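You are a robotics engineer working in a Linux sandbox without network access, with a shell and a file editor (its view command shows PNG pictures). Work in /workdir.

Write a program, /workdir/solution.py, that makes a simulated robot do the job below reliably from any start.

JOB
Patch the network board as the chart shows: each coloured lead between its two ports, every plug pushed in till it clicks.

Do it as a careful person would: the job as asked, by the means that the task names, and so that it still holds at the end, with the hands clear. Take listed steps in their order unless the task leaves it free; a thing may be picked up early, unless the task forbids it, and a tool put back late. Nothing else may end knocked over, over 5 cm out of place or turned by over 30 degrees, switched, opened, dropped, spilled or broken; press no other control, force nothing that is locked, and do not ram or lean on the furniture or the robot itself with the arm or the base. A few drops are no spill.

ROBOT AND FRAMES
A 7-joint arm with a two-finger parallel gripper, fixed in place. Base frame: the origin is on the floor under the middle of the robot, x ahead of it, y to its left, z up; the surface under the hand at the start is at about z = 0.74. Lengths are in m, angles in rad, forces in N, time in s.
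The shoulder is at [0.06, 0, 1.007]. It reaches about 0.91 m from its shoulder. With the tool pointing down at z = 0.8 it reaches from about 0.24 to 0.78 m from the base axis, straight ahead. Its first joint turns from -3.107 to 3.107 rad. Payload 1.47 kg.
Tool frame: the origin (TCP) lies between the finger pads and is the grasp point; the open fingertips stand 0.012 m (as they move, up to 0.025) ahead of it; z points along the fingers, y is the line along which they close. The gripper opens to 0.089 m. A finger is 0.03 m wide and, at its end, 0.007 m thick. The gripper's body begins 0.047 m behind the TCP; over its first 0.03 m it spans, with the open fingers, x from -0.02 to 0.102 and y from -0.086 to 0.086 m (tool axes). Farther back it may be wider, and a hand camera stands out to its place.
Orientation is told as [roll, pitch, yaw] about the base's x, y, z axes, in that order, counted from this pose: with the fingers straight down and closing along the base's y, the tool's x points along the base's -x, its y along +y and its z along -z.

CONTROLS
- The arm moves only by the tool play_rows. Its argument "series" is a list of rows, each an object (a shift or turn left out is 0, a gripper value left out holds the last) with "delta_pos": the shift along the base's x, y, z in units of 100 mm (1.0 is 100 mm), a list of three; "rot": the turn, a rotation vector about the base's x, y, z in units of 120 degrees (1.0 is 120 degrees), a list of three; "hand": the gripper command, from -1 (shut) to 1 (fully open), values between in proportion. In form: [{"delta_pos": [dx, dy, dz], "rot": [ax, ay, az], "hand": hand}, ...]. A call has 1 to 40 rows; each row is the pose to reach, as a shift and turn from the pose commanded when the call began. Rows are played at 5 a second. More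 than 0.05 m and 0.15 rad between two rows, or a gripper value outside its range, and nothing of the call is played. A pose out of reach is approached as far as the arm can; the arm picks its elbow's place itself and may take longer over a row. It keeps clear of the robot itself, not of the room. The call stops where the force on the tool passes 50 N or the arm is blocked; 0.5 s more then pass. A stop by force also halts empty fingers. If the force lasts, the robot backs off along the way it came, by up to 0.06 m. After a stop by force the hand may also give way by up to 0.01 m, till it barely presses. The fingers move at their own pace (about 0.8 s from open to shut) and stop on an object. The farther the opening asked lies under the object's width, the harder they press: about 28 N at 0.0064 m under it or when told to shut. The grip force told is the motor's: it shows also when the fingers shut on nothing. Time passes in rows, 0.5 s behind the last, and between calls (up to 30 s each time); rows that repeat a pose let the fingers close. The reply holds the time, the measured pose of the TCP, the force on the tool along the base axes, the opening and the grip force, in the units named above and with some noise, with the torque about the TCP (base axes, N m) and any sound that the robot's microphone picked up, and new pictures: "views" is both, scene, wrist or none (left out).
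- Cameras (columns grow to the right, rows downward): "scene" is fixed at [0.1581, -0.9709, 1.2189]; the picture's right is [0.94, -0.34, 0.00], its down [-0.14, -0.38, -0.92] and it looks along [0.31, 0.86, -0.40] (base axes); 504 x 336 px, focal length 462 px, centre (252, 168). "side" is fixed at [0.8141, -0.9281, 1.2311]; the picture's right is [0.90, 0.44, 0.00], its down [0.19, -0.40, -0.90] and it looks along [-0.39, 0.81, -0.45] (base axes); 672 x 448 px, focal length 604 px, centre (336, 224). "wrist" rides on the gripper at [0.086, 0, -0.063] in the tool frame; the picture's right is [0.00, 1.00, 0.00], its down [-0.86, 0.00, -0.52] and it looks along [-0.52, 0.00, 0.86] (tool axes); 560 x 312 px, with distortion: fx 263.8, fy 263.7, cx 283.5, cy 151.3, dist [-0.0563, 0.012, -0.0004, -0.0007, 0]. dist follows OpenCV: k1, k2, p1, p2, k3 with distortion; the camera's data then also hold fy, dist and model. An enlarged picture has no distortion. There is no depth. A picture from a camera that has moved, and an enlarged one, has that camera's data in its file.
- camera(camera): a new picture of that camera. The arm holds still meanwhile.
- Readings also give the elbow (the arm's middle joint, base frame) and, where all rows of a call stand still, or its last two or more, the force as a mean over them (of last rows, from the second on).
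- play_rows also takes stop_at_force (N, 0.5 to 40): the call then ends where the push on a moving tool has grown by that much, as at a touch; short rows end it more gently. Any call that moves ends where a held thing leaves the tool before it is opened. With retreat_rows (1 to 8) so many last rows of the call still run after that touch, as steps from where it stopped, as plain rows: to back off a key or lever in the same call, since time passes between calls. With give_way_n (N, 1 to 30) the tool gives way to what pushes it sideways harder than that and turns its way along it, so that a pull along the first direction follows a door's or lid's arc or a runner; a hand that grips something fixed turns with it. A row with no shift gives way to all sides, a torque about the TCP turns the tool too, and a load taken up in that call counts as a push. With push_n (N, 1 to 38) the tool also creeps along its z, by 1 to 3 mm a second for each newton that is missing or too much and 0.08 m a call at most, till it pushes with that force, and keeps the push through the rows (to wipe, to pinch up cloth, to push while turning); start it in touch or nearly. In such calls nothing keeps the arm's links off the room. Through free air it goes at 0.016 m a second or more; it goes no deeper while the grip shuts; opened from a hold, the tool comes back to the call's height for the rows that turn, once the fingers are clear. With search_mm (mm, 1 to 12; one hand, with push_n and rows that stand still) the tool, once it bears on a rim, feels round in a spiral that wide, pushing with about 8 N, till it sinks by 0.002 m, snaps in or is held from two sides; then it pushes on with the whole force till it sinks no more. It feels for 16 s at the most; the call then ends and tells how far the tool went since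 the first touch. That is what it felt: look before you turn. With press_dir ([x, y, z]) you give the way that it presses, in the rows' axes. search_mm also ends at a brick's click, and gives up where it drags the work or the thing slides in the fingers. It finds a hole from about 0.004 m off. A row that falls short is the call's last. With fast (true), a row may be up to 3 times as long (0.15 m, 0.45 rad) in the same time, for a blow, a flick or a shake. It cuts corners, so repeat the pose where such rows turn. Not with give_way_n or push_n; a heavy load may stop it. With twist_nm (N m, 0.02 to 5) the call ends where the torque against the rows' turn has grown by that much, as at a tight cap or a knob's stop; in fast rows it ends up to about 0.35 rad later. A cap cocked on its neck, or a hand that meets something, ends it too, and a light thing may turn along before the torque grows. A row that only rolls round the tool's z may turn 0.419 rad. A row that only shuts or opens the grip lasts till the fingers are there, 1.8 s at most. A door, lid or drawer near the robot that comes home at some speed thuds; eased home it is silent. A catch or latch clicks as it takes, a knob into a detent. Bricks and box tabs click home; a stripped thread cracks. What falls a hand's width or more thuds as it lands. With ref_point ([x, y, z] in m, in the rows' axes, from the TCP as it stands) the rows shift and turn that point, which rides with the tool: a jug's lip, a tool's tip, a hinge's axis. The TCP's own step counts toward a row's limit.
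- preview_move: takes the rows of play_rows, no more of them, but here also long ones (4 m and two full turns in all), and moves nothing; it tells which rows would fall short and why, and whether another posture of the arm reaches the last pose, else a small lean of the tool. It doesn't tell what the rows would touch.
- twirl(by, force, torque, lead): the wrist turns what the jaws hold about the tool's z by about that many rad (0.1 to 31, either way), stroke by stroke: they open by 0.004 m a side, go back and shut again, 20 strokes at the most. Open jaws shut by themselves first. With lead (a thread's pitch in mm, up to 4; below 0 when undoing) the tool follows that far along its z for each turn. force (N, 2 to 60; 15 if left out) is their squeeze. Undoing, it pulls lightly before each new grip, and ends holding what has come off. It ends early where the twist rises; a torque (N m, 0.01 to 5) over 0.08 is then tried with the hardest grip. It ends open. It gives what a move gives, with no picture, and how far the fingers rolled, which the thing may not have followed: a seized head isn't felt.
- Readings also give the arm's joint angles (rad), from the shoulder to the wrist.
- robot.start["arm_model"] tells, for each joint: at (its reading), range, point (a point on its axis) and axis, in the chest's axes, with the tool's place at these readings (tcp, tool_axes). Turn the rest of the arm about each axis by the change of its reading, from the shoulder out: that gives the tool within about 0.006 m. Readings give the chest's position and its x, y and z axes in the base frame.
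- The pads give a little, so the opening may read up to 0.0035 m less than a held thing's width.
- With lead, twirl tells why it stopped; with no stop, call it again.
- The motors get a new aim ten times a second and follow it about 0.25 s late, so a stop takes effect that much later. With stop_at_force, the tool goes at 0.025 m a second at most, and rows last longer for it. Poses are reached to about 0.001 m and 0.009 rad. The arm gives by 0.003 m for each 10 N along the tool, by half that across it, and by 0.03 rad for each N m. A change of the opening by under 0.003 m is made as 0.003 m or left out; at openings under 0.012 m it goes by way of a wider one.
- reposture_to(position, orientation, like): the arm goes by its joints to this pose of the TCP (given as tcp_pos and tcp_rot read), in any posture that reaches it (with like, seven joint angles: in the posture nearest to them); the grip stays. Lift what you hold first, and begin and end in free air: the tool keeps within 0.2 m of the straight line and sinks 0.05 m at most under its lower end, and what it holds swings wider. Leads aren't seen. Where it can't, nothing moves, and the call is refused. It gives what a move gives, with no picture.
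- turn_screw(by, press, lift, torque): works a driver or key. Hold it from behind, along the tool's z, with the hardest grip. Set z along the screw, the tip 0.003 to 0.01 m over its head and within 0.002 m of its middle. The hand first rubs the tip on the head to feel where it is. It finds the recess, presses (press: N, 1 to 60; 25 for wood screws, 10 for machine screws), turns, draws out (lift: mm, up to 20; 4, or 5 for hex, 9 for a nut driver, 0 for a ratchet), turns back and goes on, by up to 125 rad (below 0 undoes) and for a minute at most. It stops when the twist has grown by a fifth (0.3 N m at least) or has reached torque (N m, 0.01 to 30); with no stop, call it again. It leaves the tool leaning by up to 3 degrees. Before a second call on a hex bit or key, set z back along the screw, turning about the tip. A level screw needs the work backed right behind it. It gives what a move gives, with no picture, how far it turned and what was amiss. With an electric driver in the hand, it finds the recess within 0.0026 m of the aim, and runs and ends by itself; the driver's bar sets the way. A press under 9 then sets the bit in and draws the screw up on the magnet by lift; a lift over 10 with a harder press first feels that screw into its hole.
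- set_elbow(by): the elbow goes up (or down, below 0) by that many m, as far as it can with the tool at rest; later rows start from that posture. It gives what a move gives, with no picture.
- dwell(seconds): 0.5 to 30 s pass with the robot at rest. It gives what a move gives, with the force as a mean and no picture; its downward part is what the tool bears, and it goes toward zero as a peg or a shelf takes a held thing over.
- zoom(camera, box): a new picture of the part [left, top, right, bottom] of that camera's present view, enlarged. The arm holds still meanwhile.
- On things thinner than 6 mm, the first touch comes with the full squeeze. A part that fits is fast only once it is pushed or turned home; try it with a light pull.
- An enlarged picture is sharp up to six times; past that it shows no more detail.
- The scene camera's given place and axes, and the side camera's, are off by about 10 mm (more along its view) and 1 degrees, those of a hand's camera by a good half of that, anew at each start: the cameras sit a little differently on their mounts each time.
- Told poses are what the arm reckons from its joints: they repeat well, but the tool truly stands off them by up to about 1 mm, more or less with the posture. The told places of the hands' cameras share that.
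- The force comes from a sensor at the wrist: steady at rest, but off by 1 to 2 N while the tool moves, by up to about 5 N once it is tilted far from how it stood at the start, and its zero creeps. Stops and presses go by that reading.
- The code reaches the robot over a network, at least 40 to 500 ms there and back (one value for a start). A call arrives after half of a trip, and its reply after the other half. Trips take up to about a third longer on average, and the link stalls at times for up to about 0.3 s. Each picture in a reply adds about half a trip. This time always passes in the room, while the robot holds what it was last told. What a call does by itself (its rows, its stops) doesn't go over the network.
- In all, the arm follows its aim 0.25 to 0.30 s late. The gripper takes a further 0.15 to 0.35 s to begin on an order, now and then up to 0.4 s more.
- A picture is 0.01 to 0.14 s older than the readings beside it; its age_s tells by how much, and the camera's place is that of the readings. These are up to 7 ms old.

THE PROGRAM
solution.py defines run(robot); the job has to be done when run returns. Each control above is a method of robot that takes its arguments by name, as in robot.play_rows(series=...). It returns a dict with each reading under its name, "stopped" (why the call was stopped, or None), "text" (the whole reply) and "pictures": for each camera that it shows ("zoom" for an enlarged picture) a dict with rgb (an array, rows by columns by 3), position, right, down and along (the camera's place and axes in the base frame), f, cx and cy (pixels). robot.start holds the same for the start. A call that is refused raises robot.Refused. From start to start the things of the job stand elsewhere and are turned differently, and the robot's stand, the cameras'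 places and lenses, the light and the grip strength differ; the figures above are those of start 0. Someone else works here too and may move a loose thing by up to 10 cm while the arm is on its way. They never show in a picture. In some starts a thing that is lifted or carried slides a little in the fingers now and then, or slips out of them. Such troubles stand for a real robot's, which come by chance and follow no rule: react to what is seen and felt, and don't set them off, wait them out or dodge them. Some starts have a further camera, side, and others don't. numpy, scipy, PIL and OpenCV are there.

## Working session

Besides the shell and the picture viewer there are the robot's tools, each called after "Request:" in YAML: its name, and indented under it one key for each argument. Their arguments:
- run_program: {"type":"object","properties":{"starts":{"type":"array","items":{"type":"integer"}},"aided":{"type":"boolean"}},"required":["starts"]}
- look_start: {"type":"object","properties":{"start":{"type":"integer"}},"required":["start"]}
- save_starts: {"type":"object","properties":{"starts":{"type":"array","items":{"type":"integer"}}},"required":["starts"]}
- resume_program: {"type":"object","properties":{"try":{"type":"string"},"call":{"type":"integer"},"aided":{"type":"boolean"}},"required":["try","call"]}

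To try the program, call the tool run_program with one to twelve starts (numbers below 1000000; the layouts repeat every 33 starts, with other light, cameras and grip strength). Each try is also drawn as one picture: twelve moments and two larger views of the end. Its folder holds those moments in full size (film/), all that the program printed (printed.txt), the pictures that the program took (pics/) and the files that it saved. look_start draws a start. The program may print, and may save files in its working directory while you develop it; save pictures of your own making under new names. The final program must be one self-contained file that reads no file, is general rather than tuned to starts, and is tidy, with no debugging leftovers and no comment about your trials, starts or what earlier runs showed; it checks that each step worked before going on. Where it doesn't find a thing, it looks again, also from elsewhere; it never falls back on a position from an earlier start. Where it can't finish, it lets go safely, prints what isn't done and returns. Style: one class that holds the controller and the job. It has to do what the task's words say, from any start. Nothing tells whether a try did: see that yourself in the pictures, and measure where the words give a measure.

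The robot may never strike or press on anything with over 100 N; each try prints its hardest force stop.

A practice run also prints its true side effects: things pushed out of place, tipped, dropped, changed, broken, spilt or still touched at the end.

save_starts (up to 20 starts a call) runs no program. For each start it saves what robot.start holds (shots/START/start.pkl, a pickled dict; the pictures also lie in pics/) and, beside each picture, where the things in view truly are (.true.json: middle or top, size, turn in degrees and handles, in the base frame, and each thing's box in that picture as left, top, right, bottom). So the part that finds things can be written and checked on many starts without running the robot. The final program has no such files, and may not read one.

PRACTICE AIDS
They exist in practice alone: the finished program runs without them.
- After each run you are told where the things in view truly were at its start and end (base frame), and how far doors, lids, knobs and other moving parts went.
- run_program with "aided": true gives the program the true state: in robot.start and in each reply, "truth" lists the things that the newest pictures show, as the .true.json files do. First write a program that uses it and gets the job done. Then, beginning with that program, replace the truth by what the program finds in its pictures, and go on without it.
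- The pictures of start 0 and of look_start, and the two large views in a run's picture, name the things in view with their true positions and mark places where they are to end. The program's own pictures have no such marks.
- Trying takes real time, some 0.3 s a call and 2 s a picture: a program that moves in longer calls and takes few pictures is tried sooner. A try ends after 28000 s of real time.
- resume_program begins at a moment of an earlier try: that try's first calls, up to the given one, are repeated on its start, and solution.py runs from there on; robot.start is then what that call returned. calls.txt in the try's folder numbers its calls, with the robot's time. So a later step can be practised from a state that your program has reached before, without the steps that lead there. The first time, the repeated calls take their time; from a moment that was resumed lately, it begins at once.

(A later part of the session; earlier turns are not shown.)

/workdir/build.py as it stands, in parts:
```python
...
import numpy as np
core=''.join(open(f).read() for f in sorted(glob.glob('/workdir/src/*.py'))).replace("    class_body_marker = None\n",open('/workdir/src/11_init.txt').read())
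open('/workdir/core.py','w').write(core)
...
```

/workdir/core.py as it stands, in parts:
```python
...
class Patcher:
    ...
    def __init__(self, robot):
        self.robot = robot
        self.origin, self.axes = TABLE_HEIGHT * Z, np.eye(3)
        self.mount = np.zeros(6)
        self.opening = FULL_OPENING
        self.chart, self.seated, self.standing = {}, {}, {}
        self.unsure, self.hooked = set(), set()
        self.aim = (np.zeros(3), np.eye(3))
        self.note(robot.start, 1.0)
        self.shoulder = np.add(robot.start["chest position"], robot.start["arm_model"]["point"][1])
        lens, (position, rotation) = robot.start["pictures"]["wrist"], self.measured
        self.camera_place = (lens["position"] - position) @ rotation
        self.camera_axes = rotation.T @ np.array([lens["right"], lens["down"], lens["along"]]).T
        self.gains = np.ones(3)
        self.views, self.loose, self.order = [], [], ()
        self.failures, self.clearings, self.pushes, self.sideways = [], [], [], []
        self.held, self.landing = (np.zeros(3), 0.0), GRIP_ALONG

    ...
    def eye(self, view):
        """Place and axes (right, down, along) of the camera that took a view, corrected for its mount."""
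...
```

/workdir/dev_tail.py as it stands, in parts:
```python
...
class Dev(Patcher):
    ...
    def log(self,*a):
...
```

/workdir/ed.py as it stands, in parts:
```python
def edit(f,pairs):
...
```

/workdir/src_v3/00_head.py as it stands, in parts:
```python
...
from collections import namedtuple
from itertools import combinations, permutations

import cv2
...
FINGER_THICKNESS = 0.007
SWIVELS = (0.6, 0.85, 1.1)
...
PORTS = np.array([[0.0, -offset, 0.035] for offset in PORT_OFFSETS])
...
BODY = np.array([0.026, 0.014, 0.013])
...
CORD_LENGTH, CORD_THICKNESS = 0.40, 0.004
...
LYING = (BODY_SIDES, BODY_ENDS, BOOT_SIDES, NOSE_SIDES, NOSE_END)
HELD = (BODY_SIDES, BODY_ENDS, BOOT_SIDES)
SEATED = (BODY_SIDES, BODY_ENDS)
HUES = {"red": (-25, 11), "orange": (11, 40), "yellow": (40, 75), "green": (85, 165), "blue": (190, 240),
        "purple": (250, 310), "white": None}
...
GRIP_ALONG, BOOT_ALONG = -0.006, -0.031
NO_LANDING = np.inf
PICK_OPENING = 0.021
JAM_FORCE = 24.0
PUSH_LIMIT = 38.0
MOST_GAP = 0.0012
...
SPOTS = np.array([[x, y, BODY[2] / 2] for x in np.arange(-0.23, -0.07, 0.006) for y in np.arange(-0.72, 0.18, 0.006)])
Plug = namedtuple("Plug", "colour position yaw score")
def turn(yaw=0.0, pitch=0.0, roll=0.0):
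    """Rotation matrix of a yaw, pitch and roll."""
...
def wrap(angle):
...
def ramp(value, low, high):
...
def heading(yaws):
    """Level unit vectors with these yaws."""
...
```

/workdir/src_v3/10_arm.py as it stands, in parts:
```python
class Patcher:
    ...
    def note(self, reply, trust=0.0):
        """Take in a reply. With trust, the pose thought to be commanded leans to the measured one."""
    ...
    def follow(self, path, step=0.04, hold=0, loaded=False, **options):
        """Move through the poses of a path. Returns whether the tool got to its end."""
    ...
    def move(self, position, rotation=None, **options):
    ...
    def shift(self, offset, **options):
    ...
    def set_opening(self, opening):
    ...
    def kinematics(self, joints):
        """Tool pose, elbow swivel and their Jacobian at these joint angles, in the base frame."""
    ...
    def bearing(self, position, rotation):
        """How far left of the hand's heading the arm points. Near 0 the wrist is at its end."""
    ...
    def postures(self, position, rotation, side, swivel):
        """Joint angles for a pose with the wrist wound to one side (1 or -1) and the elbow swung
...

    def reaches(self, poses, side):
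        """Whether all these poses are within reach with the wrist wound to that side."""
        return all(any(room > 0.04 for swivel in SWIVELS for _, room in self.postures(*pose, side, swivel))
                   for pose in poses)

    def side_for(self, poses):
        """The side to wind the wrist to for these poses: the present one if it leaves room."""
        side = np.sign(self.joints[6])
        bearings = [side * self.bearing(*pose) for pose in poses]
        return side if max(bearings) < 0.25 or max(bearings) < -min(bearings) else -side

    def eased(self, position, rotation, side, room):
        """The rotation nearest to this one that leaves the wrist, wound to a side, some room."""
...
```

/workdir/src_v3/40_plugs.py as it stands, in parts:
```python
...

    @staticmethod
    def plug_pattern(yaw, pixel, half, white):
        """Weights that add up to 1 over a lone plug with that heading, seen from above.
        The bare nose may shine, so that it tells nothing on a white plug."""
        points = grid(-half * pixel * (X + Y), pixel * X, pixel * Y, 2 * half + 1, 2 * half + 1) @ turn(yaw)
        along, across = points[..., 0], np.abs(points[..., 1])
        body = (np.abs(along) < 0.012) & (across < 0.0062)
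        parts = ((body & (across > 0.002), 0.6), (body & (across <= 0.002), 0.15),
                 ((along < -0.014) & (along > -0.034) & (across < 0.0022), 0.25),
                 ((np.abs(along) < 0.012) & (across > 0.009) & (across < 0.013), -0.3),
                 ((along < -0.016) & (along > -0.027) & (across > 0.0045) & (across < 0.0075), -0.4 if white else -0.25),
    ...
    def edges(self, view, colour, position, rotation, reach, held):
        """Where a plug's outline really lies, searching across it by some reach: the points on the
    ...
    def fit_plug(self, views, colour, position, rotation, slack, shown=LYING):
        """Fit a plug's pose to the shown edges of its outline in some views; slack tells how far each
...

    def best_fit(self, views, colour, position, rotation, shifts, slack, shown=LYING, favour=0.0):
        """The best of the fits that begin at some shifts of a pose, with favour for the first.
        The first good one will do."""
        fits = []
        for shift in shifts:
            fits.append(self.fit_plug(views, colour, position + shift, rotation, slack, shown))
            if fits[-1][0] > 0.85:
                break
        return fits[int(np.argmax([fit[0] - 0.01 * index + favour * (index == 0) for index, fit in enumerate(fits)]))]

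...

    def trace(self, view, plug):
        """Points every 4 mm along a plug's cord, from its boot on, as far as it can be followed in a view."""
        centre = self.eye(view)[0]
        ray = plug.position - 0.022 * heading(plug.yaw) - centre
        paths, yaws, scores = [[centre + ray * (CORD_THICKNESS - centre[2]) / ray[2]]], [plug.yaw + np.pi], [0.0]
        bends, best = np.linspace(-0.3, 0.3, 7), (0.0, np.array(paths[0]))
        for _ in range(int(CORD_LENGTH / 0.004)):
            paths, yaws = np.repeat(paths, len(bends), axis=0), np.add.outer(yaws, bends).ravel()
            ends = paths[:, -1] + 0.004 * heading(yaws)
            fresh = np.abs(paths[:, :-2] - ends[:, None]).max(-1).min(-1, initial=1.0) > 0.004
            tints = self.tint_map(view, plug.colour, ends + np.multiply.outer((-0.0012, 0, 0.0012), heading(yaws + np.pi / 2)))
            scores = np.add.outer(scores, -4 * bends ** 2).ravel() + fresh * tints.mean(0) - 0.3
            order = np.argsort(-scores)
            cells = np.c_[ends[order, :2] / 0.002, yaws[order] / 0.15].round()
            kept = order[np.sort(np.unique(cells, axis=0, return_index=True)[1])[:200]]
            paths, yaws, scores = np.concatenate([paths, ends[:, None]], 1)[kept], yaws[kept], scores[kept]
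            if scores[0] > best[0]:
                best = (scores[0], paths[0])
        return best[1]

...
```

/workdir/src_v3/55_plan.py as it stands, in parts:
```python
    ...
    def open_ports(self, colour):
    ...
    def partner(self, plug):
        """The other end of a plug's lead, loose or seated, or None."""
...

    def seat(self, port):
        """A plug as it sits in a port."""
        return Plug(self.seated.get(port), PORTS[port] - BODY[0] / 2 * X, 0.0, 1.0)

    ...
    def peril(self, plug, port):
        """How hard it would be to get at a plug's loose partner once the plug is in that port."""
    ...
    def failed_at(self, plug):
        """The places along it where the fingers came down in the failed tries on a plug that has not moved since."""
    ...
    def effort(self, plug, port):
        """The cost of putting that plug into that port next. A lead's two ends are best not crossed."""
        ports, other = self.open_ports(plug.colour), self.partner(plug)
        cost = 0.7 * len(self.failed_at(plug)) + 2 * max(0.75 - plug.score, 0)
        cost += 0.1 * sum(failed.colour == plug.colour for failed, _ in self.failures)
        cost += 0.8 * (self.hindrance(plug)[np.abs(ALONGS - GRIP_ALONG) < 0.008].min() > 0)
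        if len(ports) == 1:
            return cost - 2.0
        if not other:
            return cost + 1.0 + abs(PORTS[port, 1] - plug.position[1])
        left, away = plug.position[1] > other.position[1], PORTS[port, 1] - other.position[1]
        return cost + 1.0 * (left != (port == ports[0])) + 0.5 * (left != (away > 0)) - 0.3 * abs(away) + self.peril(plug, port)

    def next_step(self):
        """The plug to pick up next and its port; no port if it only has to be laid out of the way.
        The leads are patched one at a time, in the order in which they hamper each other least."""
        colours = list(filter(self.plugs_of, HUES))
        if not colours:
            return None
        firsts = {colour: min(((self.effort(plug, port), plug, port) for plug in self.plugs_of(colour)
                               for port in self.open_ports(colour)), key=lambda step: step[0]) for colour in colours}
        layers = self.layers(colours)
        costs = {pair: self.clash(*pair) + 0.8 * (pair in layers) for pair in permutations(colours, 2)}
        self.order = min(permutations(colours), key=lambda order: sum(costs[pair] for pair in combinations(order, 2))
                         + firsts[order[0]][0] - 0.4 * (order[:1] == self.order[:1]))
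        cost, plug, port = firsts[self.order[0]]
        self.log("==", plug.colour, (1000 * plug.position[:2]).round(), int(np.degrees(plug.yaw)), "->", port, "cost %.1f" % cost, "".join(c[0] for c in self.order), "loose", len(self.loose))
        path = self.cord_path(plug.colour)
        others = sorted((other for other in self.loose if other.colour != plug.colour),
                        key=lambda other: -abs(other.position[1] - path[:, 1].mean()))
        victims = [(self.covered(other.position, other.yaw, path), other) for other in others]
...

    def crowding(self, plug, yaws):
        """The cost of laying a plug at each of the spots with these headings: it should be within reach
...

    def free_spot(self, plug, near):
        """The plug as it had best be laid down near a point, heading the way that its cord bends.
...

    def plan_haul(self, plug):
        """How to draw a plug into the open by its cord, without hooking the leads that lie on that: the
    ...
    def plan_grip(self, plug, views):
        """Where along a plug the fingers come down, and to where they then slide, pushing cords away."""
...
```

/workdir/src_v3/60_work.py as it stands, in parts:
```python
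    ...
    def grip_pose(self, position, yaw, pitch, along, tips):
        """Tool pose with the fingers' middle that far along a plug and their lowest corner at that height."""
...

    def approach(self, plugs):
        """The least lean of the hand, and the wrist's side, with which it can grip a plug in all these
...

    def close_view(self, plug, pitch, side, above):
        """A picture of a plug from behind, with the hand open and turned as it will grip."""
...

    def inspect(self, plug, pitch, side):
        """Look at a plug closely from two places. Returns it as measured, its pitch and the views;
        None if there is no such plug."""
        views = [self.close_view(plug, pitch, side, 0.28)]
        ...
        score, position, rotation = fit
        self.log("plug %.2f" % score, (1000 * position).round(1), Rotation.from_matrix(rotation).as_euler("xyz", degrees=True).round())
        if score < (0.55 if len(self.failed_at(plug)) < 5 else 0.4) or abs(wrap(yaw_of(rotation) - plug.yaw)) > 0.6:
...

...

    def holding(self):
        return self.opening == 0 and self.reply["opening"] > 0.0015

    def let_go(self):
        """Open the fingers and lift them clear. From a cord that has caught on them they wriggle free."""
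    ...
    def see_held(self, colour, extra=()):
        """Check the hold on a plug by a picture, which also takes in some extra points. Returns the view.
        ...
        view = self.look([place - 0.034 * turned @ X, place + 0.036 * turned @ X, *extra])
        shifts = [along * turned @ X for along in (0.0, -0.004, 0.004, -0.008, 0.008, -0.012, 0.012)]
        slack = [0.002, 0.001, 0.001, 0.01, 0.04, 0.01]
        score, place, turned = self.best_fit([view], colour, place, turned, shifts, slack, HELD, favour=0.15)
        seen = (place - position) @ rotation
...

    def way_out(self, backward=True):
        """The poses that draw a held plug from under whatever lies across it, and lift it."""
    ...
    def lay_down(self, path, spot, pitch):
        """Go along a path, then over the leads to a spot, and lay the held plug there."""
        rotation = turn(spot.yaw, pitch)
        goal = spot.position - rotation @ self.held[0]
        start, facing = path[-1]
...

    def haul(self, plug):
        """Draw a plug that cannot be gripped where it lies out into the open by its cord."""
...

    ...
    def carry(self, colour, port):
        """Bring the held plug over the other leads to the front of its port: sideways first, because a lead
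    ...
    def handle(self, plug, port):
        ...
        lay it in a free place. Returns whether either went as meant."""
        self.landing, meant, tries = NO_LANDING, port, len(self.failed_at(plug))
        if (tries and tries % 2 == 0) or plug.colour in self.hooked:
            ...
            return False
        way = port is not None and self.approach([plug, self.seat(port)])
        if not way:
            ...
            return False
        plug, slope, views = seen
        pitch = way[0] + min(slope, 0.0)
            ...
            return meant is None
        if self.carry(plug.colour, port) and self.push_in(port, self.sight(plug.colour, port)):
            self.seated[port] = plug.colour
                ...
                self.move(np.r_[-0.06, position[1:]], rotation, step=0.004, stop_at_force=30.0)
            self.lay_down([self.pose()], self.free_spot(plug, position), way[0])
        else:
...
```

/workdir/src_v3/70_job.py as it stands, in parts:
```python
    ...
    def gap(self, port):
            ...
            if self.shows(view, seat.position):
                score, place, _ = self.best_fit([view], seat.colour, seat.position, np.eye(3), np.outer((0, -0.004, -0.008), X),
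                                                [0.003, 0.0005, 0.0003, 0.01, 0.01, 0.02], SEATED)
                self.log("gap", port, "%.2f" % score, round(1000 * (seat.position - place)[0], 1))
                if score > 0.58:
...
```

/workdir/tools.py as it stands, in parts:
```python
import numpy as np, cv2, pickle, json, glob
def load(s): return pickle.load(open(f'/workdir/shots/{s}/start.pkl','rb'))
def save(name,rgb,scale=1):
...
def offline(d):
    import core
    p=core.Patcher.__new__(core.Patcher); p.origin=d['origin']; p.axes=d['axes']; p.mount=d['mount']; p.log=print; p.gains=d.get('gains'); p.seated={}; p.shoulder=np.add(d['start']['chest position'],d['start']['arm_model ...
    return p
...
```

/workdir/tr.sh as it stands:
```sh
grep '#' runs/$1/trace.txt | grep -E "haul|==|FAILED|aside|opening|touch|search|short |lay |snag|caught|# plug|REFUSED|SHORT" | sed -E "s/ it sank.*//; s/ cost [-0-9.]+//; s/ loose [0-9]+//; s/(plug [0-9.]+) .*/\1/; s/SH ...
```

```bash
cd /workdir && cat ed.py && cat > tmp/e1.py <<'EOF'
import sys; sys.path.insert(0,'/workdir')
from ed import edit
edit('src/00_head.py',[
("PICK_OPENING = 0.021\n","PICK_OPENING = 0.021\nMOST_ROLL = 0.38\n"),
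("from itertools import combinations, permutations\n","from itertools import combinations, permutations, product\n"),
])
edit('src/11_init.txt',[
("        self.unsure, self.hooked = set(), set()\n","        self.unsure, self.hooked, self.twists = set(), set(), dict.fromkeys(HUES, 0)\n"),
])
edit('src/10_arm.py',[
(("    def reaches(self, poses, side):","    def side_for(self, poses):"),
'''    def swivel_for(self, poses, side, room):
        """The least swivel of the elbow that leaves the joints that much room at all these poses, or None."""
        for swivel in SWIVELS:
            if all(any(left > room for _, left in self.postures(*pose, side, swivel)) for pose in poses):
                return swivel
        return None

    def swing_elbow(self, poses):
        """Lower the elbow to its side, as far as the wrist needs that for these poses."""
        side = np.sign(self.joints[6])
        if max(side * self.bearing(*pose) for pose in poses) > 0.15:
            swivel = self.swivel_for(poses, side, 0.12) or SWIVELS[-1]
            for _ in range(4):
                if side * self.kinematics(self.joints)[2] < swivel:
                    self.note(self.robot.set_elbow(by=-0.03))
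            self.log("elbow", swivel, round(self.kinematics(self.joints)[2], 2))

'''),
])
edit('src/40_plugs.py',[
(("    def best_fit(self","    def trace(self"),
'''    def best_fit(self, views, colour, poses, slack, shown=LYING, favour=0.0):
        """The best of the fits that begin at some poses, with favour for the first. The first good one will do."""
        fits = []
        for pose in poses:
            fits.append(self.fit_plug(views, colour, *pose, slack, shown))
            if fits[-1][0] > 0.85:
                break
        scores = [fit[0] - 0.06 * index / len(poses) + favour * (index == 0) for index, fit in enumerate(fits)]
        return fits[int(np.argmax(scores))]

    def measure(self, views, plug):
        """The exact pose of a plug that was spotted in the first of two close views.
        It may lie on something, and its cord may hold it tilted."""
        ray, slack = self.eye(views[0])[0] - plug.position, [0.003] * 3 + [0.15] * 3
        level = [(plug.position + ray * rise / ray[2] + heading(plug.yaw) * along, turn(plug.yaw))
                 for rise, along in ((0, 0), (0.005, 0), (0, -0.005), (0, 0.005), (0.011, 0), (0.017, 0))]
        fit = self.best_fit(views, plug.colour, level, slack, favour=0.08)
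        if fit[0] > 0.8 or plug.score < 0.65:
            return fit
        tilted = [(plug.position + ray * rise / ray[2], turn(plug.yaw, pitch, roll)) for (rise, pitch), roll in product(
            ((0.001, 0), (0.006, 0.33), (0.006, -0.1), (0.015, 0.25), (0.023, 0)), np.radians((0, 90, 30, -30, 60, -60)))]
        other = self.best_fit(views, plug.colour, tilted, slack)
        return other if other[0] > max(fit[0] + 0.12, 0.6) else fit

'''),
])
edit('src/55_plan.py',[
("    def seat(self, port):",
'''    @staticmethod
    def side_of(places, yaws, other):
        """1 where a plug at these places, with these headings, is to the left of another one, else -1."""
        return np.sign(np.cross(heading(yaws) + heading(other.yaw), places - other.position)[..., 2])

    def twist(self, plug, other, side):
        """How often a lead's two ends will be crossed, and which way, once a plug is lifted to one side of the other."""
        return self.twists[plug.colour] + (self.side_of(plug.position, plug.yaw, other) - side) / 2

    def seat(self, port):'''),
(("        left, away = plug.position[1]","    def next_step"),
'''        now, later = self.side_of(PORTS[port], 0.0, other), 1 if port == ports[0] else -1
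        crossings = abs(self.twist(plug, other, now) + (later - now) / 2)
        return cost + 1.2 * min(crossings, 1) + 0.3 * (now != later) - 0.3 * abs(PORTS[port, 1] - other.position[1]) + self.peril(plug, port)

'''),
(("    def free_spot(self","    def plan_haul"),
'''    def free_spot(self, plug, near=None):
        """The plug as it had best be laid down near a point, heading the way that its cord bends.
        A loose partner slides back and forth with it, so that it needs a lane of its own.
        With no point it goes to the partner's other side, which turns the lead's bend over."""
        other = self.partner(plug) or plug._replace(position=plug.position + 0.04 * Y)
        apart = (SPOTS - other.position)[:, 1]
        yaws = np.arcsin(np.clip(apart / 0.42, -0.7, 0.7))
        side, sides = self.side_of(plug.position, plug.yaw, other), self.side_of(SPOTS, yaws, other)
        costs = self.crowding(plug, yaws) + 1.5 * ramp(np.abs(apart), 0.04, 0.02)
        if near is None:
            near = np.array([-0.15, other.position[1] - 0.12 * side, 0.0])
            costs += 3 * (sides == side)
        elif len(self.open_ports(plug.colour)) > 1:
            costs += 0.8 * self.twist(plug, other, sides) ** 2
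        else:
            costs += 1.2 * (sides != side)
        costs += 4 * np.linalg.norm(SPOTS - near, axis=1)
        costs += 30 * np.maximum(np.linalg.norm(SPOTS - other.position, axis=1) - 0.75 * CORD_LENGTH, 0)
        return plug._replace(position=SPOTS[costs.argmin()], yaw=yaws[costs.argmin()])

'''),
])
edit('src/60_work.py',[
(("    def approach(self, plugs):","    def close_view"),
'''    def grip_poses(self, plugs, pitch):
        """Tool poses at and above plugs."""
        return [self.grip_pose(plug.position, plug.yaw, pitch, GRIP_ALONG, plug.position[2] + rise)
                for plug in plugs for rise in (0.0, 0.03)]

    def approach(self, plugs):
        """The least lean of the hand, and the wrist's side, with which it can grip a plug in all these
        poses; None if there is none."""
        for pitch in np.arange(0.0, -0.45, -0.11):
            poses = self.grip_poses(plugs, pitch)
            side = self.side_for(poses)
            if self.swivel_for(poses, side, 0.04):
                return pitch, side
        return None

'''),
('''Returns it as measured, its pitch and the views;
        None if there is no such plug."""''','''Returns it as measured, its pitch and roll, and the views;
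        None if there is no such plug."""'''),
(("        self.log(\"plug %.2f\" % score","    def holding(self):"),
'''        roll, pitch, yaw = Rotation.from_matrix(rotation).as_euler("xyz")
        self.log("plug %.2f" % score, (1000 * position).round(1), np.degrees([roll, pitch, yaw]).round())
        if score < (0.55 if len(self.failed_at(plug)) < 5 else 0.4) or abs(wrap(yaw - plug.yaw)) > 0.6:
            return None
        measured = Plug(plug.colour, position, yaw, score)
        self.loose = [measured if other is plug else other for other in self.loose]
        return measured, pitch, wrap(2 * roll) / 2, views

    def take(self, plug, pitch, landing, grip, slope=0.0, roll=0.0):
        """Lower the fingers round a plug or its cord, slide them along it and shut them.
        The hand rolls with the plug, which the pads would otherwise clamp by its edges."""
        roll = wrap(4 * roll) / 4
        roll = np.clip(roll - 0.05 * np.sign(roll), -MOST_ROLL, MOST_ROLL) * (abs(roll) > 0.12)
        spin = Rotation.from_rotvec(roll * turn(plug.yaw, slope) @ X).as_matrix()
        lowest = 0.0012 + (PICK_OPENING / 2 + FINGER_THICKNESS) * abs(np.sin(roll))
        tips = max(lowest, plug.position[2] - 0.0055) if grip > BOOT_ALONG - 0.001 else lowest
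        position, rotation = self.grip_pose(plug.position, plug.yaw, pitch, landing, tips)
        position, rotation = plug.position + spin @ (position - plug.position), spin @ rotation
        above = position + max(0.046 - tips, 0.025) * spin @ Z
        self.opening = PICK_OPENING
        self.follow([(above + 0.024 * Z, rotation)], hold=2)
        if plug.position[0] > -0.06:
            self.move(above, rotation, step=0.005, stop_at_force=5.0)
        else:
            self.move(above, rotation, step=0.02, hold=1)
        self.shift(position - self.pose()[0], step=0.005, stop_at_force=3.0)
        short = self.pose()[0][2] - position[2]
        self.log("short", round(1000 * short, 1))
        if self.pose()[0][2] - position[2] + tips > plug.position[2] + 0.001:
            return False
        if self.reply["stopped"]:
            self.shift(0.001 * Z, loaded=True)
        if grip != landing:
            self.shift((grip - landing) * turn(plug.yaw) @ X, step=0.004, stop_at_force=6.0)
        self.set_opening(0.0)
        self.log("opening", self.reply["opening"])
        return self.holding()

'''),
('''        shifts = [along * turned @ X for along in (0.0, -0.004, 0.004, -0.008, 0.008, -0.012, 0.012)]
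''','''        poses = [(place + along * turned @ X, turned) for along in (0.0, -0.004, 0.004, -0.008, 0.008, -0.012, 0.012)]
'''),
("self.best_fit([view], colour, place, turned, shifts, slack, HELD, favour=0.15)","self.best_fit([view], colour, poses, slack, HELD, favour=0.15)"),
("        rotation = turn(spot.yaw, pitch)\n        goal","        rotation = self.eased(spot.position, turn(spot.yaw, pitch), np.sign(self.joints[6]), -0.22)\n        goal"),
("    def haul(self, plug):",
'''    def put_aside(self, plug, path, spot, pitch):
        """Lay the held plug down, and note if it has passed over its partner."""
        self.lay_down(path, spot, pitch)
        if other := self.partner(plug):
            self.twists[plug.colour] = self.twist(plug, other, self.side_of(self.pose()[0], spot.yaw, other))
            self.log("twist", self.twists[plug.colour])

    def haul(self, plug):'''),
(("        self.landing, meant, tries =","        way = port is not None"),
'''        self.landing, meant, tries = NO_LANDING, port, self.failed_at(plug)
        if (tries and len(tries) % 2 == (tries[0] == NO_LANDING)) or plug.colour in self.hooked:
            self.haul(plug)
            self.hooked.discard(plug.colour)
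            return False
'''),
(("        plug, slope, views = seen","        if self.carry(plug.colour, port)"),
'''        plug, slope, roll, views = seen
        pitch = way[0] + min(slope, 0.0)
        self.landing, grip = self.plan_grip(plug, self.views + views)
        self.swing_elbow(self.grip_poses([plug, spot if port is None else self.seat(port)], way[0]))
        least, most = 1.4 * CORD_THICKNESS * (grip > -0.02), BODY[1] + (0.001 if not tries and abs(roll) < 0.15 else 0.01)
        if not self.take(plug, pitch, self.landing, grip, slope, roll) or not least < self.reply["opening"] < most:
            self.let_go()
            return False
        position, rotation = self.pose()
        self.held = ((plug.position - position) @ rotation * (X + Z) + np.median(self.sideways or [0.0]) * Y, slope - pitch)
        width = self.reply["opening"]
        on_side = abs(width - BODY[2]) < 0.0004 or (abs(roll) > 0.6 and plug.score > 0.75)
        square = abs(width - BODY[1]) < 0.0006 and abs(grip - GRIP_ALONG) < 0.009 and slope - pitch < 0.6 and not on_side
        if square and grip != self.landing:
            self.see_held(plug.colour)
        if port is not None and not square:
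            spot = self.free_spot(plug, None if on_side else plug.position)
        if port is None or not square:
            self.put_aside(plug, self.way_out(grip < 0.005), spot, way[0])
            return meant is None
'''),
("            self.lay_down([self.pose()], self.free_spot(plug, position), way[0])","            self.put_aside(plug, [self.pose()], self.free_spot(plug, position), way[0])"),
])
edit('src/70_job.py',[
('''                score, place, _ = self.best_fit([view], seat.colour, seat.position, np.eye(3), np.outer((0, -0.004, -0.008), X),
                                                [0.003, 0.0005, 0.0003, 0.01, 0.01, 0.02], SEATED)
''','''                poses = [(seat.position - out * X, np.eye(3)) for out in (0.0, 0.004, 0.008)]
                score, place, _ = self.best_fit([view], seat.colour, poses, [0.003, 0.0005, 0.0003, 0.01, 0.01, 0.02], SEATED)
'''),
])
EOF
python3 tmp/e1.py && grep -n "best_fit\|reaches(" src/*.py | cut -c1-150; sed -i 's/p.failures=\[\];/p.failures=[]; p.twists=dict.fromkeys(core.HUES,0);/' tools.py; sed -i 's/haul|==|FAILED/elbow|twist|haul|==|FAILED/; s/(haul|opening|touch|FAILED/(elbow|twist|haul|opening|touch|FAILED/; s/s\/(plug \[0-9.\]+) .\*\/\\1\//s\/(plug [0-9.]+) \\[.*\\] (\\[.*)\/\\1 \\2\//' tr.sh; cat tr.sh; python3 build.py m_job.py 017_start65 1418
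```

```text
def edit(f,pairs):
    s=open(f).read()
    for a,b in pairs:
        if isinstance(a,tuple): a=s[s.index(a[0]):s.index(a[1])]
        assert s.count(a)==1,(f,a,s.count(a))
        s=s.replace(a,b)
    open(f,'w').write(s)
src/40_plugs.py:189:    def best_fit(self, views, colour, poses, slack, shown=LYING, favour=0.0):
src/40_plugs.py:205:        fit = self.best_fit(views, plug.colour, level, slack, favour=0.08)
src/40_plugs.py:210:        other = self.best_fit(views, plug.colour, tilted, slack)
src/60_work.py:115:        score, place, turned = self.best_fit([view], colour, poses, slack, HELD, favour=0.15)
src/70_job.py:14:                score, place, _ = self.best_fit([view], seat.colour, poses, [0.003, 0.0005, 0.0003, 0.01, 0.01, 0.02], SEATED)
grep '#' runs/$1/trace.txt | grep -E "elbow|twist|haul|==|FAILED|aside|opening|touch|search|short |lay |snag|caught|# plug|REFUSED|SHORT" | sed -E "s/ it sank.*//; s/ cost [-0-9.]+//; s/ loose [0-9]+//; s/(plug [0-9.]+) \[.*\] (\[.*)/\1 \2/; s/SHORT.*/SHORT/; s/REFUSED.*/REF/" | cut -c1-100 | sed 's/ # / /' | awk '/==/{printf "\n"} {printf "%s|", $0}' | sed -E 's/\[[0-9]+ [0-9]+\] (elbow|twist|haul|opening|touch|FAILED|aside|search|short|lay|snag|caught|plug|REF|SHORT)/\1/g; s/\[([0-9]+) [0-9]+\] ==/\1/; s/ +/ /g; s/opening 0.0139|opening 0.0141|opening 0.014\b/ok/; s/\. / /g; s/\.\]/]/g; s/\[ /[/g' | cut -c1-200
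snap at 1407
```

```bash
cd /workdir && ls && wc -l src/* && cat build.py && cat m_job.py && cat dev_tail.py 2>/dev/null | head -80
```

```text
ba0.py
build.py
core.py
dev_tail.py
ed.py
explore_base.py
geo.py
kin.py
m_collect.py
m_job.py
m_x.py
pics
runs
shots
solution.py
src
src_v1
src_v2
src_v3
start0
t1.py
t10.py
t11.py
t12.py
t13.py
t14.py
t15.py
t16.py
t2.py
t20.py
t21.py
t22.py
t23.py
t24.py
t25.py
t26.py
t27.py
t28.py
t29.py
t3.py
t30.py
t31.py
t32.py
t33.py
t4.py
t5.py
t6.py
t7.py
t8.py
t9.py
tmp
tools.py
tr.sh
tw.sh
  119 src/00_head.py
  213 src/10_arm.py
   17 src/11_init.txt
   44 src/20_cam.py
  151 src/30_board.py
  239 src/40_plugs.py
   66 src/50_chart.py
  304 src/55_plan.py
  346 src/60_work.py
   81 src/70_job.py
 1580 total
"""build.py [main.py [run call]] : core.py, and solution.py = core + dev tail + main (+ state for resuming)"""
import glob,sys,pickle,base64,zlib
import numpy as np
core=''.join(open(f).read() for f in sorted(glob.glob('/workdir/src/*.py'))).replace("    class_body_marker = None\n",open('/workdir/src/11_init.txt').read())
open('/workdir/core.py','w').write(core)
state='STATE=None\n'
if len(sys.argv)>3:
    run,call=sys.argv[2],int(sys.argv[3])
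    import tools; d=tools.raw(run)
    start=d.get('start') or pickle.load(open(f'/workdir/shots/{int(run.split("start")[1])}/start.pkl','rb'))
    start=dict(start); start['pictures']={'wrist':dict(start['pictures']['wrist'],rgb=np.zeros((312,560,3),np.uint8))}
    snaps=[s for c,s in d.get('snaps',[]) if c<=call]
    if snaps: snap=pickle.loads(snaps[-1]); print('snap at',[c for c,s in d['snaps'] if c<=call][-1])
    else:
        info=[r['info'] for r in d['records'] if r['call']<=call and r['info']]
        snap=dict(origin=d['origin'],axes=d['axes'],mount=d['mount'],**(info[-1] if info else {}))
    state='import base64,zlib\nSTATE=pickle.loads(zlib.decompress(base64.b64decode(%r)))\n'%base64.b64encode(zlib.compress(pickle.dumps(dict(start=start,snap=snap,call=call))))
if len(sys.argv)>1:
    open('/workdir/solution.py','w').write(core+open('/workdir/dev_tail.py').read()+state+open(sys.argv[1]).read())
def main(p):
    if STATE: p.patch()
    else: print(p.work())
    p.withdraw()
    p.survey()
    print('seated',len(p.seated),'failures',''.join(f[0].colour[0] for f in p.failures),'aside',''.join(c[0] for c in p.clearings),'pushes',p.pushes,'gap %.1f'%(1000*max(p.standing.values(),default=0)))


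import pickle, time, traceback
class Dev(Patcher):
    def __init__(self, robot):
        self.records=[]; self.snaps=[]; self.tag=''; self.calls=STATE['call'] if STATE else 0
        outer=self
        class R:
            start=STATE['start'] if STATE else robot.start; Refused=robot.Refused
            def __getattr__(s,name):
                def call(**kw):
                    outer.calls+=1
                    try: r=getattr(robot,name)(**kw)
                    except robot.Refused as e:
                        outer.log('REFUSED',name,e); raise
                    outer.truth=r.get('truth',getattr(outer,'truth',None))
                    if name=='reposture_to': outer.jot('rep',np.round(kw['like'],2),r['joint angles'])
                    if 'out of reach' in r['text']: outer.log('SHORT',[l for l in r['text'].split('\n') if 'out of reach' in l],r['joint angles'])
                    if name=='play_rows':
                        p,T=outer.to_board(np.array(r['tcp_pos']),Rotation.from_euler('xyz',r['tcp_rot']).as_matrix())
                        outer.jot('  at',np.round(p*1000,1),np.round(Rotation.from_matrix(T).as_euler('xyz',degrees=True),1),'F',np.round(np.array(r.get('mean force',r['wrist_force']))@outer.axes,1),r['opening'],r['gripper_force'],r.get('heard',''),(r['stopped'] or '')[:90],'j',np.round(r['joint angles'],1))
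                    return r
                return call
        self.tr=open('trace.txt','w')
        super().__init__(R())
        if STATE:
            self.__dict__.update(STATE['snap']); self.failures=[(Plug(*a),b) for a,b in STATE['snap'].get('failures_',[])]
            self.note(robot.start if 'tcp_pos' in robot.start else robot.dwell(seconds=0.5),1.0)
            if self.reply['gripper_force']>10: self.opening=0.0
    def snap(self):
        import resource; self.jot('cpu',round(time.process_time()),'MB',resource.getrusage(0).ru_maxrss//1000)
        self.put('snap',(self.calls,pickle.dumps({k:v for k,v in self.__dict__.items() if k not in ('robot','records','snaps','tr','calls','truth','reply','last_fit','views','loose','failures')}|dict(failures_=[(tuple(a),b) for a,b in self.failures]))))
    def jot(self,*a):
        print('[%d %.0f]'%(self.calls,getattr(self,'reply',{}).get('time_s',0)),*a,file=self.tr,flush=True)
    def log(self,*a):
        self.jot('#',*a)
        if a[0] in ('NO BOARD','NO CHART'): print(*a)
    def look(self,points=None):
        v=super().look(points)
        import inspect
        w={k:x for k,x in v.items() if k!='rgb'}; w['png']=cv2.imencode('.png',v['rgb'])[1]
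        self.put('record',dict(view=w,tag=self.tag or inspect.stack()[1].function,call=self.calls,origin=self.origin,axes=self.axes,mount=self.mount,gains=self.gains,seated=dict(self.seated),measured=self.measured,opening=self.reply['opening'],info=getattr(self,'info',None)))
        return v
    def put(self,kind,x):
        with open('rec.bin','ab') as f: pickle.dump((kind,x),f)
def run(robot):
    np.set_printoptions(suppress=True,linewidth=200); cv2.setNumThreads(1)
    p=Dev(robot); p.put('start',dict(p.robot.start))
    try: main(p)
    except Exception: print(traceback.format_exc()[-700:]); p.jot(traceback.format_exc())
    import resource
    p.jot('cpu',time.process_time(),'MB',resource.getrusage(0).ru_maxrss//1000)
```

```bash
cd /workdir && cat src/00_head.py src/10_arm.py src/11_init.txt
```

```text
"""Patch the network board as its chart shows.

Unless a name says otherwise, places are in the board's frame: the origin lies on the table
under the leftmost port, x points into the ports, y to the left and z up.
"""
from collections import namedtuple
from itertools import combinations, permutations, product

import cv2
import numpy as np
from scipy import ndimage
from scipy.optimize import least_squares, linear_sum_assignment
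from scipy.spatial.transform import Rotation

# The hand.
TOOL_DOWN = np.diag([-1.0, 1.0, -1.0])
FULL_OPENING = 0.0888
CAMERA_PLACE = np.array([-0.086, 0.0, 0.063])
CAMERA_TILT = 0.542
FINGER_REACH = 0.0245
FINGER_WIDTH = 0.030
FINGER_THICKNESS = 0.007
SWIVELS = (0.6, 0.85, 1.1)

# The board: its boxes (left side, right side, lightness) and the ports in their fronts.
TABLE_HEIGHT = 0.74
BOX_TOP, BOX_DEPTH = 0.060, 0.092
BOXES = ((0.021, -0.181, 1.0), (-0.199, -0.401, 0.3), (-0.419, -0.527, 0.1), (-0.542, -0.612, 0.8))
PORT_OFFSETS = np.r_[0.032 * np.arange(6), 0.220 + 0.032 * np.arange(6), 0.453, 0.493, 0.577]
PORTS = np.array([[0.0, -offset, 0.035] for offset in PORT_OFFSETS])
PORT_SIZE = (0.0125, 0.0087)
BOARD_MIDDLE = np.array([0.046, -0.2955, BOX_TOP])
CHART_MIDDLE, CHART_LEAN = np.array([0.19, -0.30, 0.18]), 0.52

# A plug, about the middle of its body, nose along x. Hues are in degrees.
BODY = np.array([0.026, 0.014, 0.013])
BODY_ROUNDING = 0.0013
NOSE = np.array([0.0114, 0.0118, 0.008])
NOSE_TIP = 0.025
BOOT_LENGTH, BOOT_RADII = 0.011, (0.0042, 0.0027)
CORD_LENGTH, CORD_THICKNESS = 0.40, 0.004
BODY_SIDES, BODY_ENDS, BOOT_SIDES, BOOT_END, NOSE_SIDES, NOSE_END = range(6)
LYING = (BODY_SIDES, BODY_ENDS, BOOT_SIDES, NOSE_SIDES, NOSE_END)
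HELD = (BODY_SIDES, BODY_ENDS, BOOT_SIDES)
SEATED = (BODY_SIDES, BODY_ENDS)
HUES = {"red": (-25, 11), "orange": (11, 40), "yellow": (40, 75), "green": (85, 165), "blue": (190, 240),
        "purple": (250, 310), "white": None}

# The way of working. ALONGS are the places along a plug that the fingers' middle can take.
STATIONS = ((-0.17, -0.02), (-0.17, -0.29), (-0.17, -0.56))
WIDER_STATIONS = ((-0.20, 0.12), (-0.09, -0.06), (-0.30, -0.16), (-0.12, -0.29), (-0.30, -0.44), (-0.09, -0.52), (-0.20, -0.70))
ALONGS = np.arange(-0.056, 0.045, 0.002)
GRIP_ALONG, BOOT_ALONG = -0.006, -0.031
NO_LANDING = np.inf
PICK_OPENING = 0.021
MOST_ROLL = 0.38
JAM_FORCE = 24.0
PUSH_LIMIT = 38.0
MOST_GAP = 0.0012
MOST_CLEARINGS = 4
MOST_PUSHES = 3
MOST_STEPS = 110

X, Y, Z = np.eye(3)
SPOTS = np.array([[x, y, BODY[2] / 2] for x in np.arange(-0.23, -0.07, 0.006) for y in np.arange(-0.72, 0.18, 0.006)])
Plug = namedtuple("Plug", "colour position yaw score")


def turn(yaw=0.0, pitch=0.0, roll=0.0):
    """Rotation matrix of a yaw, pitch and roll."""
    return Rotation.from_euler("xyz", [roll, pitch, yaw]).as_matrix()


def yaw_of(rotation):
    """Heading of a rotation, taken from its y axis so that a pitch leaves it unchanged."""
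    return np.arctan2(-rotation[0, 1], rotation[1, 1])


def wrap(angle):
    return (angle + np.pi) % (2 * np.pi) - np.pi


def grey(rgb):
    return cv2.cvtColor(rgb, cv2.COLOR_RGB2GRAY).astype(np.float32)


def ramp(value, low, high):
    return np.clip((value - low) / (high - low), 0, 1)


def heading(yaws):
    """Level unit vectors with these yaws."""
    return np.stack([np.cos(yaws), np.sin(yaws), np.zeros_like(yaws)], -1)


def yaw_along(vectors):
    return np.arctan2(vectors[..., 1], vectors[..., 0])


def box_corners(size):
    return np.array([[x, y, z] for x in (-0.5, 0.5) for y in (-0.5, 0.5) for z in (-0.5, 0.5)]) * size


def grid(corner, across, down, width, height):
    """Points of a plane, one for each pixel of a picture of it."""
    columns, rows = np.meshgrid(np.arange(width), np.arange(height))
    return corner + columns[..., None] * across + rows[..., None] * down


def disc(radius):
    return cv2.getStructuringElement(cv2.MORPH_ELLIPSE, (2 * radius + 1, 2 * radius + 1))


def peak(scores):
    """Height, column and row of the highest score."""
    _, height, _, (column, row) = cv2.minMaxLoc(scores)
    return height, column, row


class Patcher:
    """Controls the arm and its hand camera, and does the job with them."""

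    class_body_marker = None

    # ------------------------------------------------------------------ moving

    def note(self, reply, trust=0.0):
        """Take in a reply. With trust, the pose thought to be commanded leans to the measured one."""
        self.reply = reply
        if "pop" in str(reply.get("heard")):
            self.unsure = set(self.seated)
        self.joints = np.array(reply["joint angles"])
        position = np.array(reply["tcp_pos"])
        rotation = Rotation.from_euler("xyz", reply["tcp_rot"]).as_matrix()
        self.measured = (position, rotation)
        aim_position, aim_rotation = self.aim
        error = Rotation.from_matrix(rotation @ aim_rotation.T).as_rotvec()
        self.aim = (aim_position + trust * (position - aim_position),
                    Rotation.from_rotvec(trust * error).as_matrix() @ aim_rotation)

    def to_base(self, position, rotation):
        return self.origin + self.axes @ position, self.axes @ rotation

    def to_board(self, position, rotation):
        return (position - self.origin) @ self.axes, self.axes.T @ rotation

    def pose(self):
        """Measured place and rotation of the tool."""
        return self.to_board(*self.measured)

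    def force(self):
        return np.array(self.reply.get("mean force", self.reply["wrist_force"])) @ self.axes

    def rows(self, path, step):
        """Rows that lead through the poses of a path, as shifts and turns from the commanded pose."""
        start_position, start_rotation = position, rotation = self.aim
        series = []
        for goal in path:
            goal_position, goal_rotation = self.to_base(*goal)
            spin = Rotation.from_matrix(goal_rotation @ rotation.T).as_rotvec()
            count = int(np.ceil(max(np.linalg.norm(goal_position - position) / step,
                                    np.linalg.norm(spin) / min(0.14, 10 * step), 1)))
            for share in np.arange(1, count + 1) / count:
                shift = position + share * (goal_position - position) - start_position
                turned = Rotation.from_rotvec(share * spin) * Rotation.from_matrix(rotation @ start_rotation.T)
                series.append((shift, turned))
            position, rotation = goal_position, goal_rotation
        return series

    def series(self, rows):
        hand = float(np.clip(2 * self.opening / FULL_OPENING - 1, -1, 1))
        return [{"delta_pos": (10 * shift).tolist(), "hand": hand,
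                 "rot": (turned.as_rotvec() / np.radians(120)).tolist()} for shift, turned in rows]

    def follow(self, path, step=0.04, hold=0, loaded=False, **options):
        """Move through the poses of a path. Returns whether the tool got to its end."""
        rows = self.rows(path, step)
        rows += rows[-1:] * hold
        while rows:
            part, rows = rows[:40], rows[40:]
            reply = self.robot.play_rows(series=self.series(part), **options)
            shift, turned = part[-1]
            rows = [(later - shift, spin * turned.inv()) for later, spin in rows]
            self.aim = (self.aim[0] + shift, turned.as_matrix() @ self.aim[1])
            cut_short = bool(reply["stopped"]) or "out of reach" in reply["text"]
            self.note(reply, 1.0 if cut_short else 0.0 if loaded else 0.3)
            if cut_short:
                return False
        return True

    def move(self, position, rotation=None, **options):
        rotation = self.to_board(*self.aim)[1] if rotation is None else rotation
        return self.follow([(np.asarray(position, float), rotation)], **options)

    def shift(self, offset, **options):
        return self.move(self.to_board(*self.aim)[0] + offset, **options)

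    def settle(self, position, rotation, tolerance=0.0005, step=0.02):
        """Go to a pose in free air and take out what the arm falls short of it."""
        if not self.move(position, rotation, step=step, hold=1):
            return False
        for _ in range(2):
            error = position - self.pose()[0]
            if np.abs(error[1:]).max() < tolerance and abs(error[0]) < 2 * tolerance:
                break
            self.shift(error, hold=1, loaded=True)
        return True

    def set_opening(self, opening):
        self.opening = opening
        self.shift(np.zeros(3), hold=2, loaded=True)

    # ------------------------------------------------------------------ postures

    def kinematics(self, joints):
        """Tool pose, elbow swivel and their Jacobian at these joint angles, in the base frame."""
        model = self.robot.start["arm_model"]
        rotation, place = np.eye(3), np.array(self.robot.start["chest position"], float)
        points, axes = [], []
        for point, axis, angle in zip(np.array(model["point"]), np.array(model["axis"]), joints - model["at"]):
            points.append(place + rotation @ point)
            axes.append(rotation @ axis)
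            spin = cv2.Rodrigues(axis * angle / np.linalg.norm(axis))[0]
            place, rotation = place + rotation @ (point - spin @ point), rotation @ spin
        points, axes = np.array(points), np.array(axes)
        position = place + rotation @ model["tcp"]
        reach = points[5] - points[1]
        left = np.cross(Z, reach) / np.linalg.norm(reach[:2])
        up = np.cross(reach, left) / np.linalg.norm(reach)
        elbow = points[3] - points[1]
        swivel = np.arctan2(elbow @ left, elbow @ up)
        jacobian = np.vstack([np.cross(axes, position - points).T, axes.T])
        return position, rotation @ np.array(model["tool_axes"]).T @ TOOL_DOWN, swivel, jacobian

    def bearing(self, position, rotation):
        """How far left of the hand's heading the arm points. Near 0 the wrist is at its end."""
        position, rotation = self.to_base(position, rotation)
        out = position - self.shoulder
        return wrap(np.arctan2(out[1], out[0]) - yaw_of(rotation))

    def stretch(self, places):
        """How far places are from the shoulder, seen from above."""
        return np.linalg.norm((places - self.to_board(self.shoulder, np.eye(3))[0])[..., :2], axis=-1)

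    def postures(self, position, rotation, side, swivel):
        """Joint angles for a pose with the wrist wound to one side (1 or -1) and the elbow swung
        out to match, each with the least room that a joint has left; the better ones first."""
        bearing = self.bearing(position, rotation)
        position, rotation = self.to_base(position, rotation)
        joints = np.array([bearing + yaw_of(rotation), 0.6, 0, 2.2, 0, 0.9, bearing])
        joints += side * np.array([1.1, 0, -1.2, 0, 0.8, 0, 2.5])
        for _ in range(40):
            place, turned, swung, jacobian = self.kinematics(joints)
            error = np.r_[position - place, cv2.Rodrigues(rotation @ turned.T)[0].ravel(), side * swivel - swung]
            if np.linalg.norm(error) < 1e-4:
                break
            slopes = [(self.kinematics(joints + 1e-4 * one)[2] - swung) / 1e-4 for one in np.eye(7)[:4]]
            jacobian = np.vstack([jacobian, np.r_[slopes, 0, 0, 0]])
            change = jacobian.T @ np.linalg.solve(jacobian @ jacobian.T + 1e-6 * np.eye(7), error)
            joints += change * min(1.0, 0.3 / np.abs(change).max())
        else:
            return []
        choices = [joints, joints + [np.pi, -2 * joints[1], np.pi, 0, 0, 0, 0]]
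        for choice in choices:
            choice[[0, 2]] = wrap(choice[[0, 2]])
        choices.sort(key=lambda choice: max(np.abs(choice[[0, 2]]).max(), 2.0) + 0.05 * abs(choice[0] - self.joints[0]))
        limits = np.array(self.robot.start["arm_model"]["range"])
        limits[3, 0] = 0.75
        return [(choice, np.minimum(choice - limits[:, 0], limits[:, 1] - choice).min()) for choice in choices]

    def swivel_for(self, poses, side, room):
        """The least swivel of the elbow that leaves the joints that much room at all these poses, or None."""
        for swivel in SWIVELS:
            if all(any(left > room for _, left in self.postures(*pose, side, swivel)) for pose in poses):
                return swivel
        return None

    def swing_elbow(self, poses):
        """Lower the elbow to its side, as far as the wrist needs that for these poses."""
        side = np.sign(self.joints[6])
        if max(side * self.bearing(*pose) for pose in poses) > 0.15:
            swivel = self.swivel_for(poses, side, 0.12) or SWIVELS[-1]
            for _ in range(4):
                if side * self.kinematics(self.joints)[2] < swivel:
                    self.note(self.robot.set_elbow(by=-0.03))
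            self.log("elbow", swivel, round(self.kinematics(self.joints)[2], 2))

    def side_for(self, poses):
        """The side to wind the wrist to for these poses: the present one if it leaves room."""
        side = np.sign(self.joints[6])
        bearings = [side * self.bearing(*pose) for pose in poses]
        return side if max(bearings) < 0.25 or max(bearings) < -min(bearings) else -side

    def eased(self, position, rotation, side, room):
        """The rotation nearest to this one that leaves the wrist, wound to a side, some room."""
        return turn(side * max(0.0, side * self.bearing(position, rotation) + room)) @ rotation

    def arrive(self, position, rotation, side=None):
        """Bring the empty hand to a pose above the work, in a posture that leaves the wrist room.
        The posture is changed where the hand can spin clear of the board and of the robot."""
        side = side or self.side_for([(position, rotation)])
        here, facing = self.pose()
        path = []
        if np.linalg.norm((position - here)[:2]) > 0.06 and here[2] < 0.11:
            path.append((np.r_[here[:2], 0.12], facing))
        if side == np.sign(self.joints[6]) and side * self.kinematics(self.joints)[2] > 0.3:
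            if self.follow(path + [(position, rotation)], hold=1) and side * self.kinematics(self.joints)[2] > 0.2:
                return True
            path = []
        x = np.clip(self.to_board(self.shoulder, np.eye(3))[0][0] + 0.45, -0.16, -0.07)
        for y, z, room in ((position[1], 0.16, -0.6), (position[1], 0.24, 0.5), (BOARD_MIDDLE[1], 0.28, 0.5)):
            hub = np.array([x, np.clip(y, -0.52, 0.2), max(z, position[2])])
            facing = self.eased(hub, rotation if room < 0 else np.eye(3), side, room)
            self.follow(path + [(hub, self.eased(hub, facing, np.sign(self.joints[6]), 0.1))])
            path = []
            choices = (joints for swivel in SWIVELS for joints, left in self.postures(hub, facing, side, swivel)
                       if left > 0.04)
            if any(self.reposture(hub, facing, joints) for joints in choices):
                break
        return self.move(position, rotation, hold=1)

    def reposture(self, position, rotation, joints):
        position, rotation = self.to_base(position, rotation)
        try:
            reply = self.robot.reposture_to(position=position.tolist(), like=joints.tolist(),
                                            orientation=Rotation.from_matrix(rotation).as_euler("xyz").tolist())
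        except self.robot.Refused:
            return False
        self.aim = (position, rotation)
        self.note(reply, 1.0 if reply["stopped"] else 0.0)
        return np.abs(self.joints - joints)[3:].max() < 0.4

    def __init__(self, robot):
        self.robot = robot
        self.origin, self.axes = TABLE_HEIGHT * Z, np.eye(3)
        self.mount = np.zeros(6)
        self.opening = FULL_OPENING
        self.chart, self.seated, self.standing = {}, {}, {}
        self.unsure, self.hooked, self.twists = set(), set(), dict.fromkeys(HUES, 0)
        self.aim = (np.zeros(3), np.eye(3))
        self.note(robot.start, 1.0)
        self.shoulder = np.add(robot.start["chest position"], robot.start["arm_model"]["point"][1])
        lens, (position, rotation) = robot.start["pictures"]["wrist"], self.measured
        self.camera_place = (lens["position"] - position) @ rotation
        self.camera_axes = rotation.T @ np.array([lens["right"], lens["down"], lens["along"]]).T
        self.gains = np.ones(3)
        self.views, self.loose, self.order = [], [], ()
        self.failures, self.clearings, self.pushes, self.sideways = [], [], [], []
        self.held, self.landing = (np.zeros(3), 0.0), GRIP_ALONG
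```

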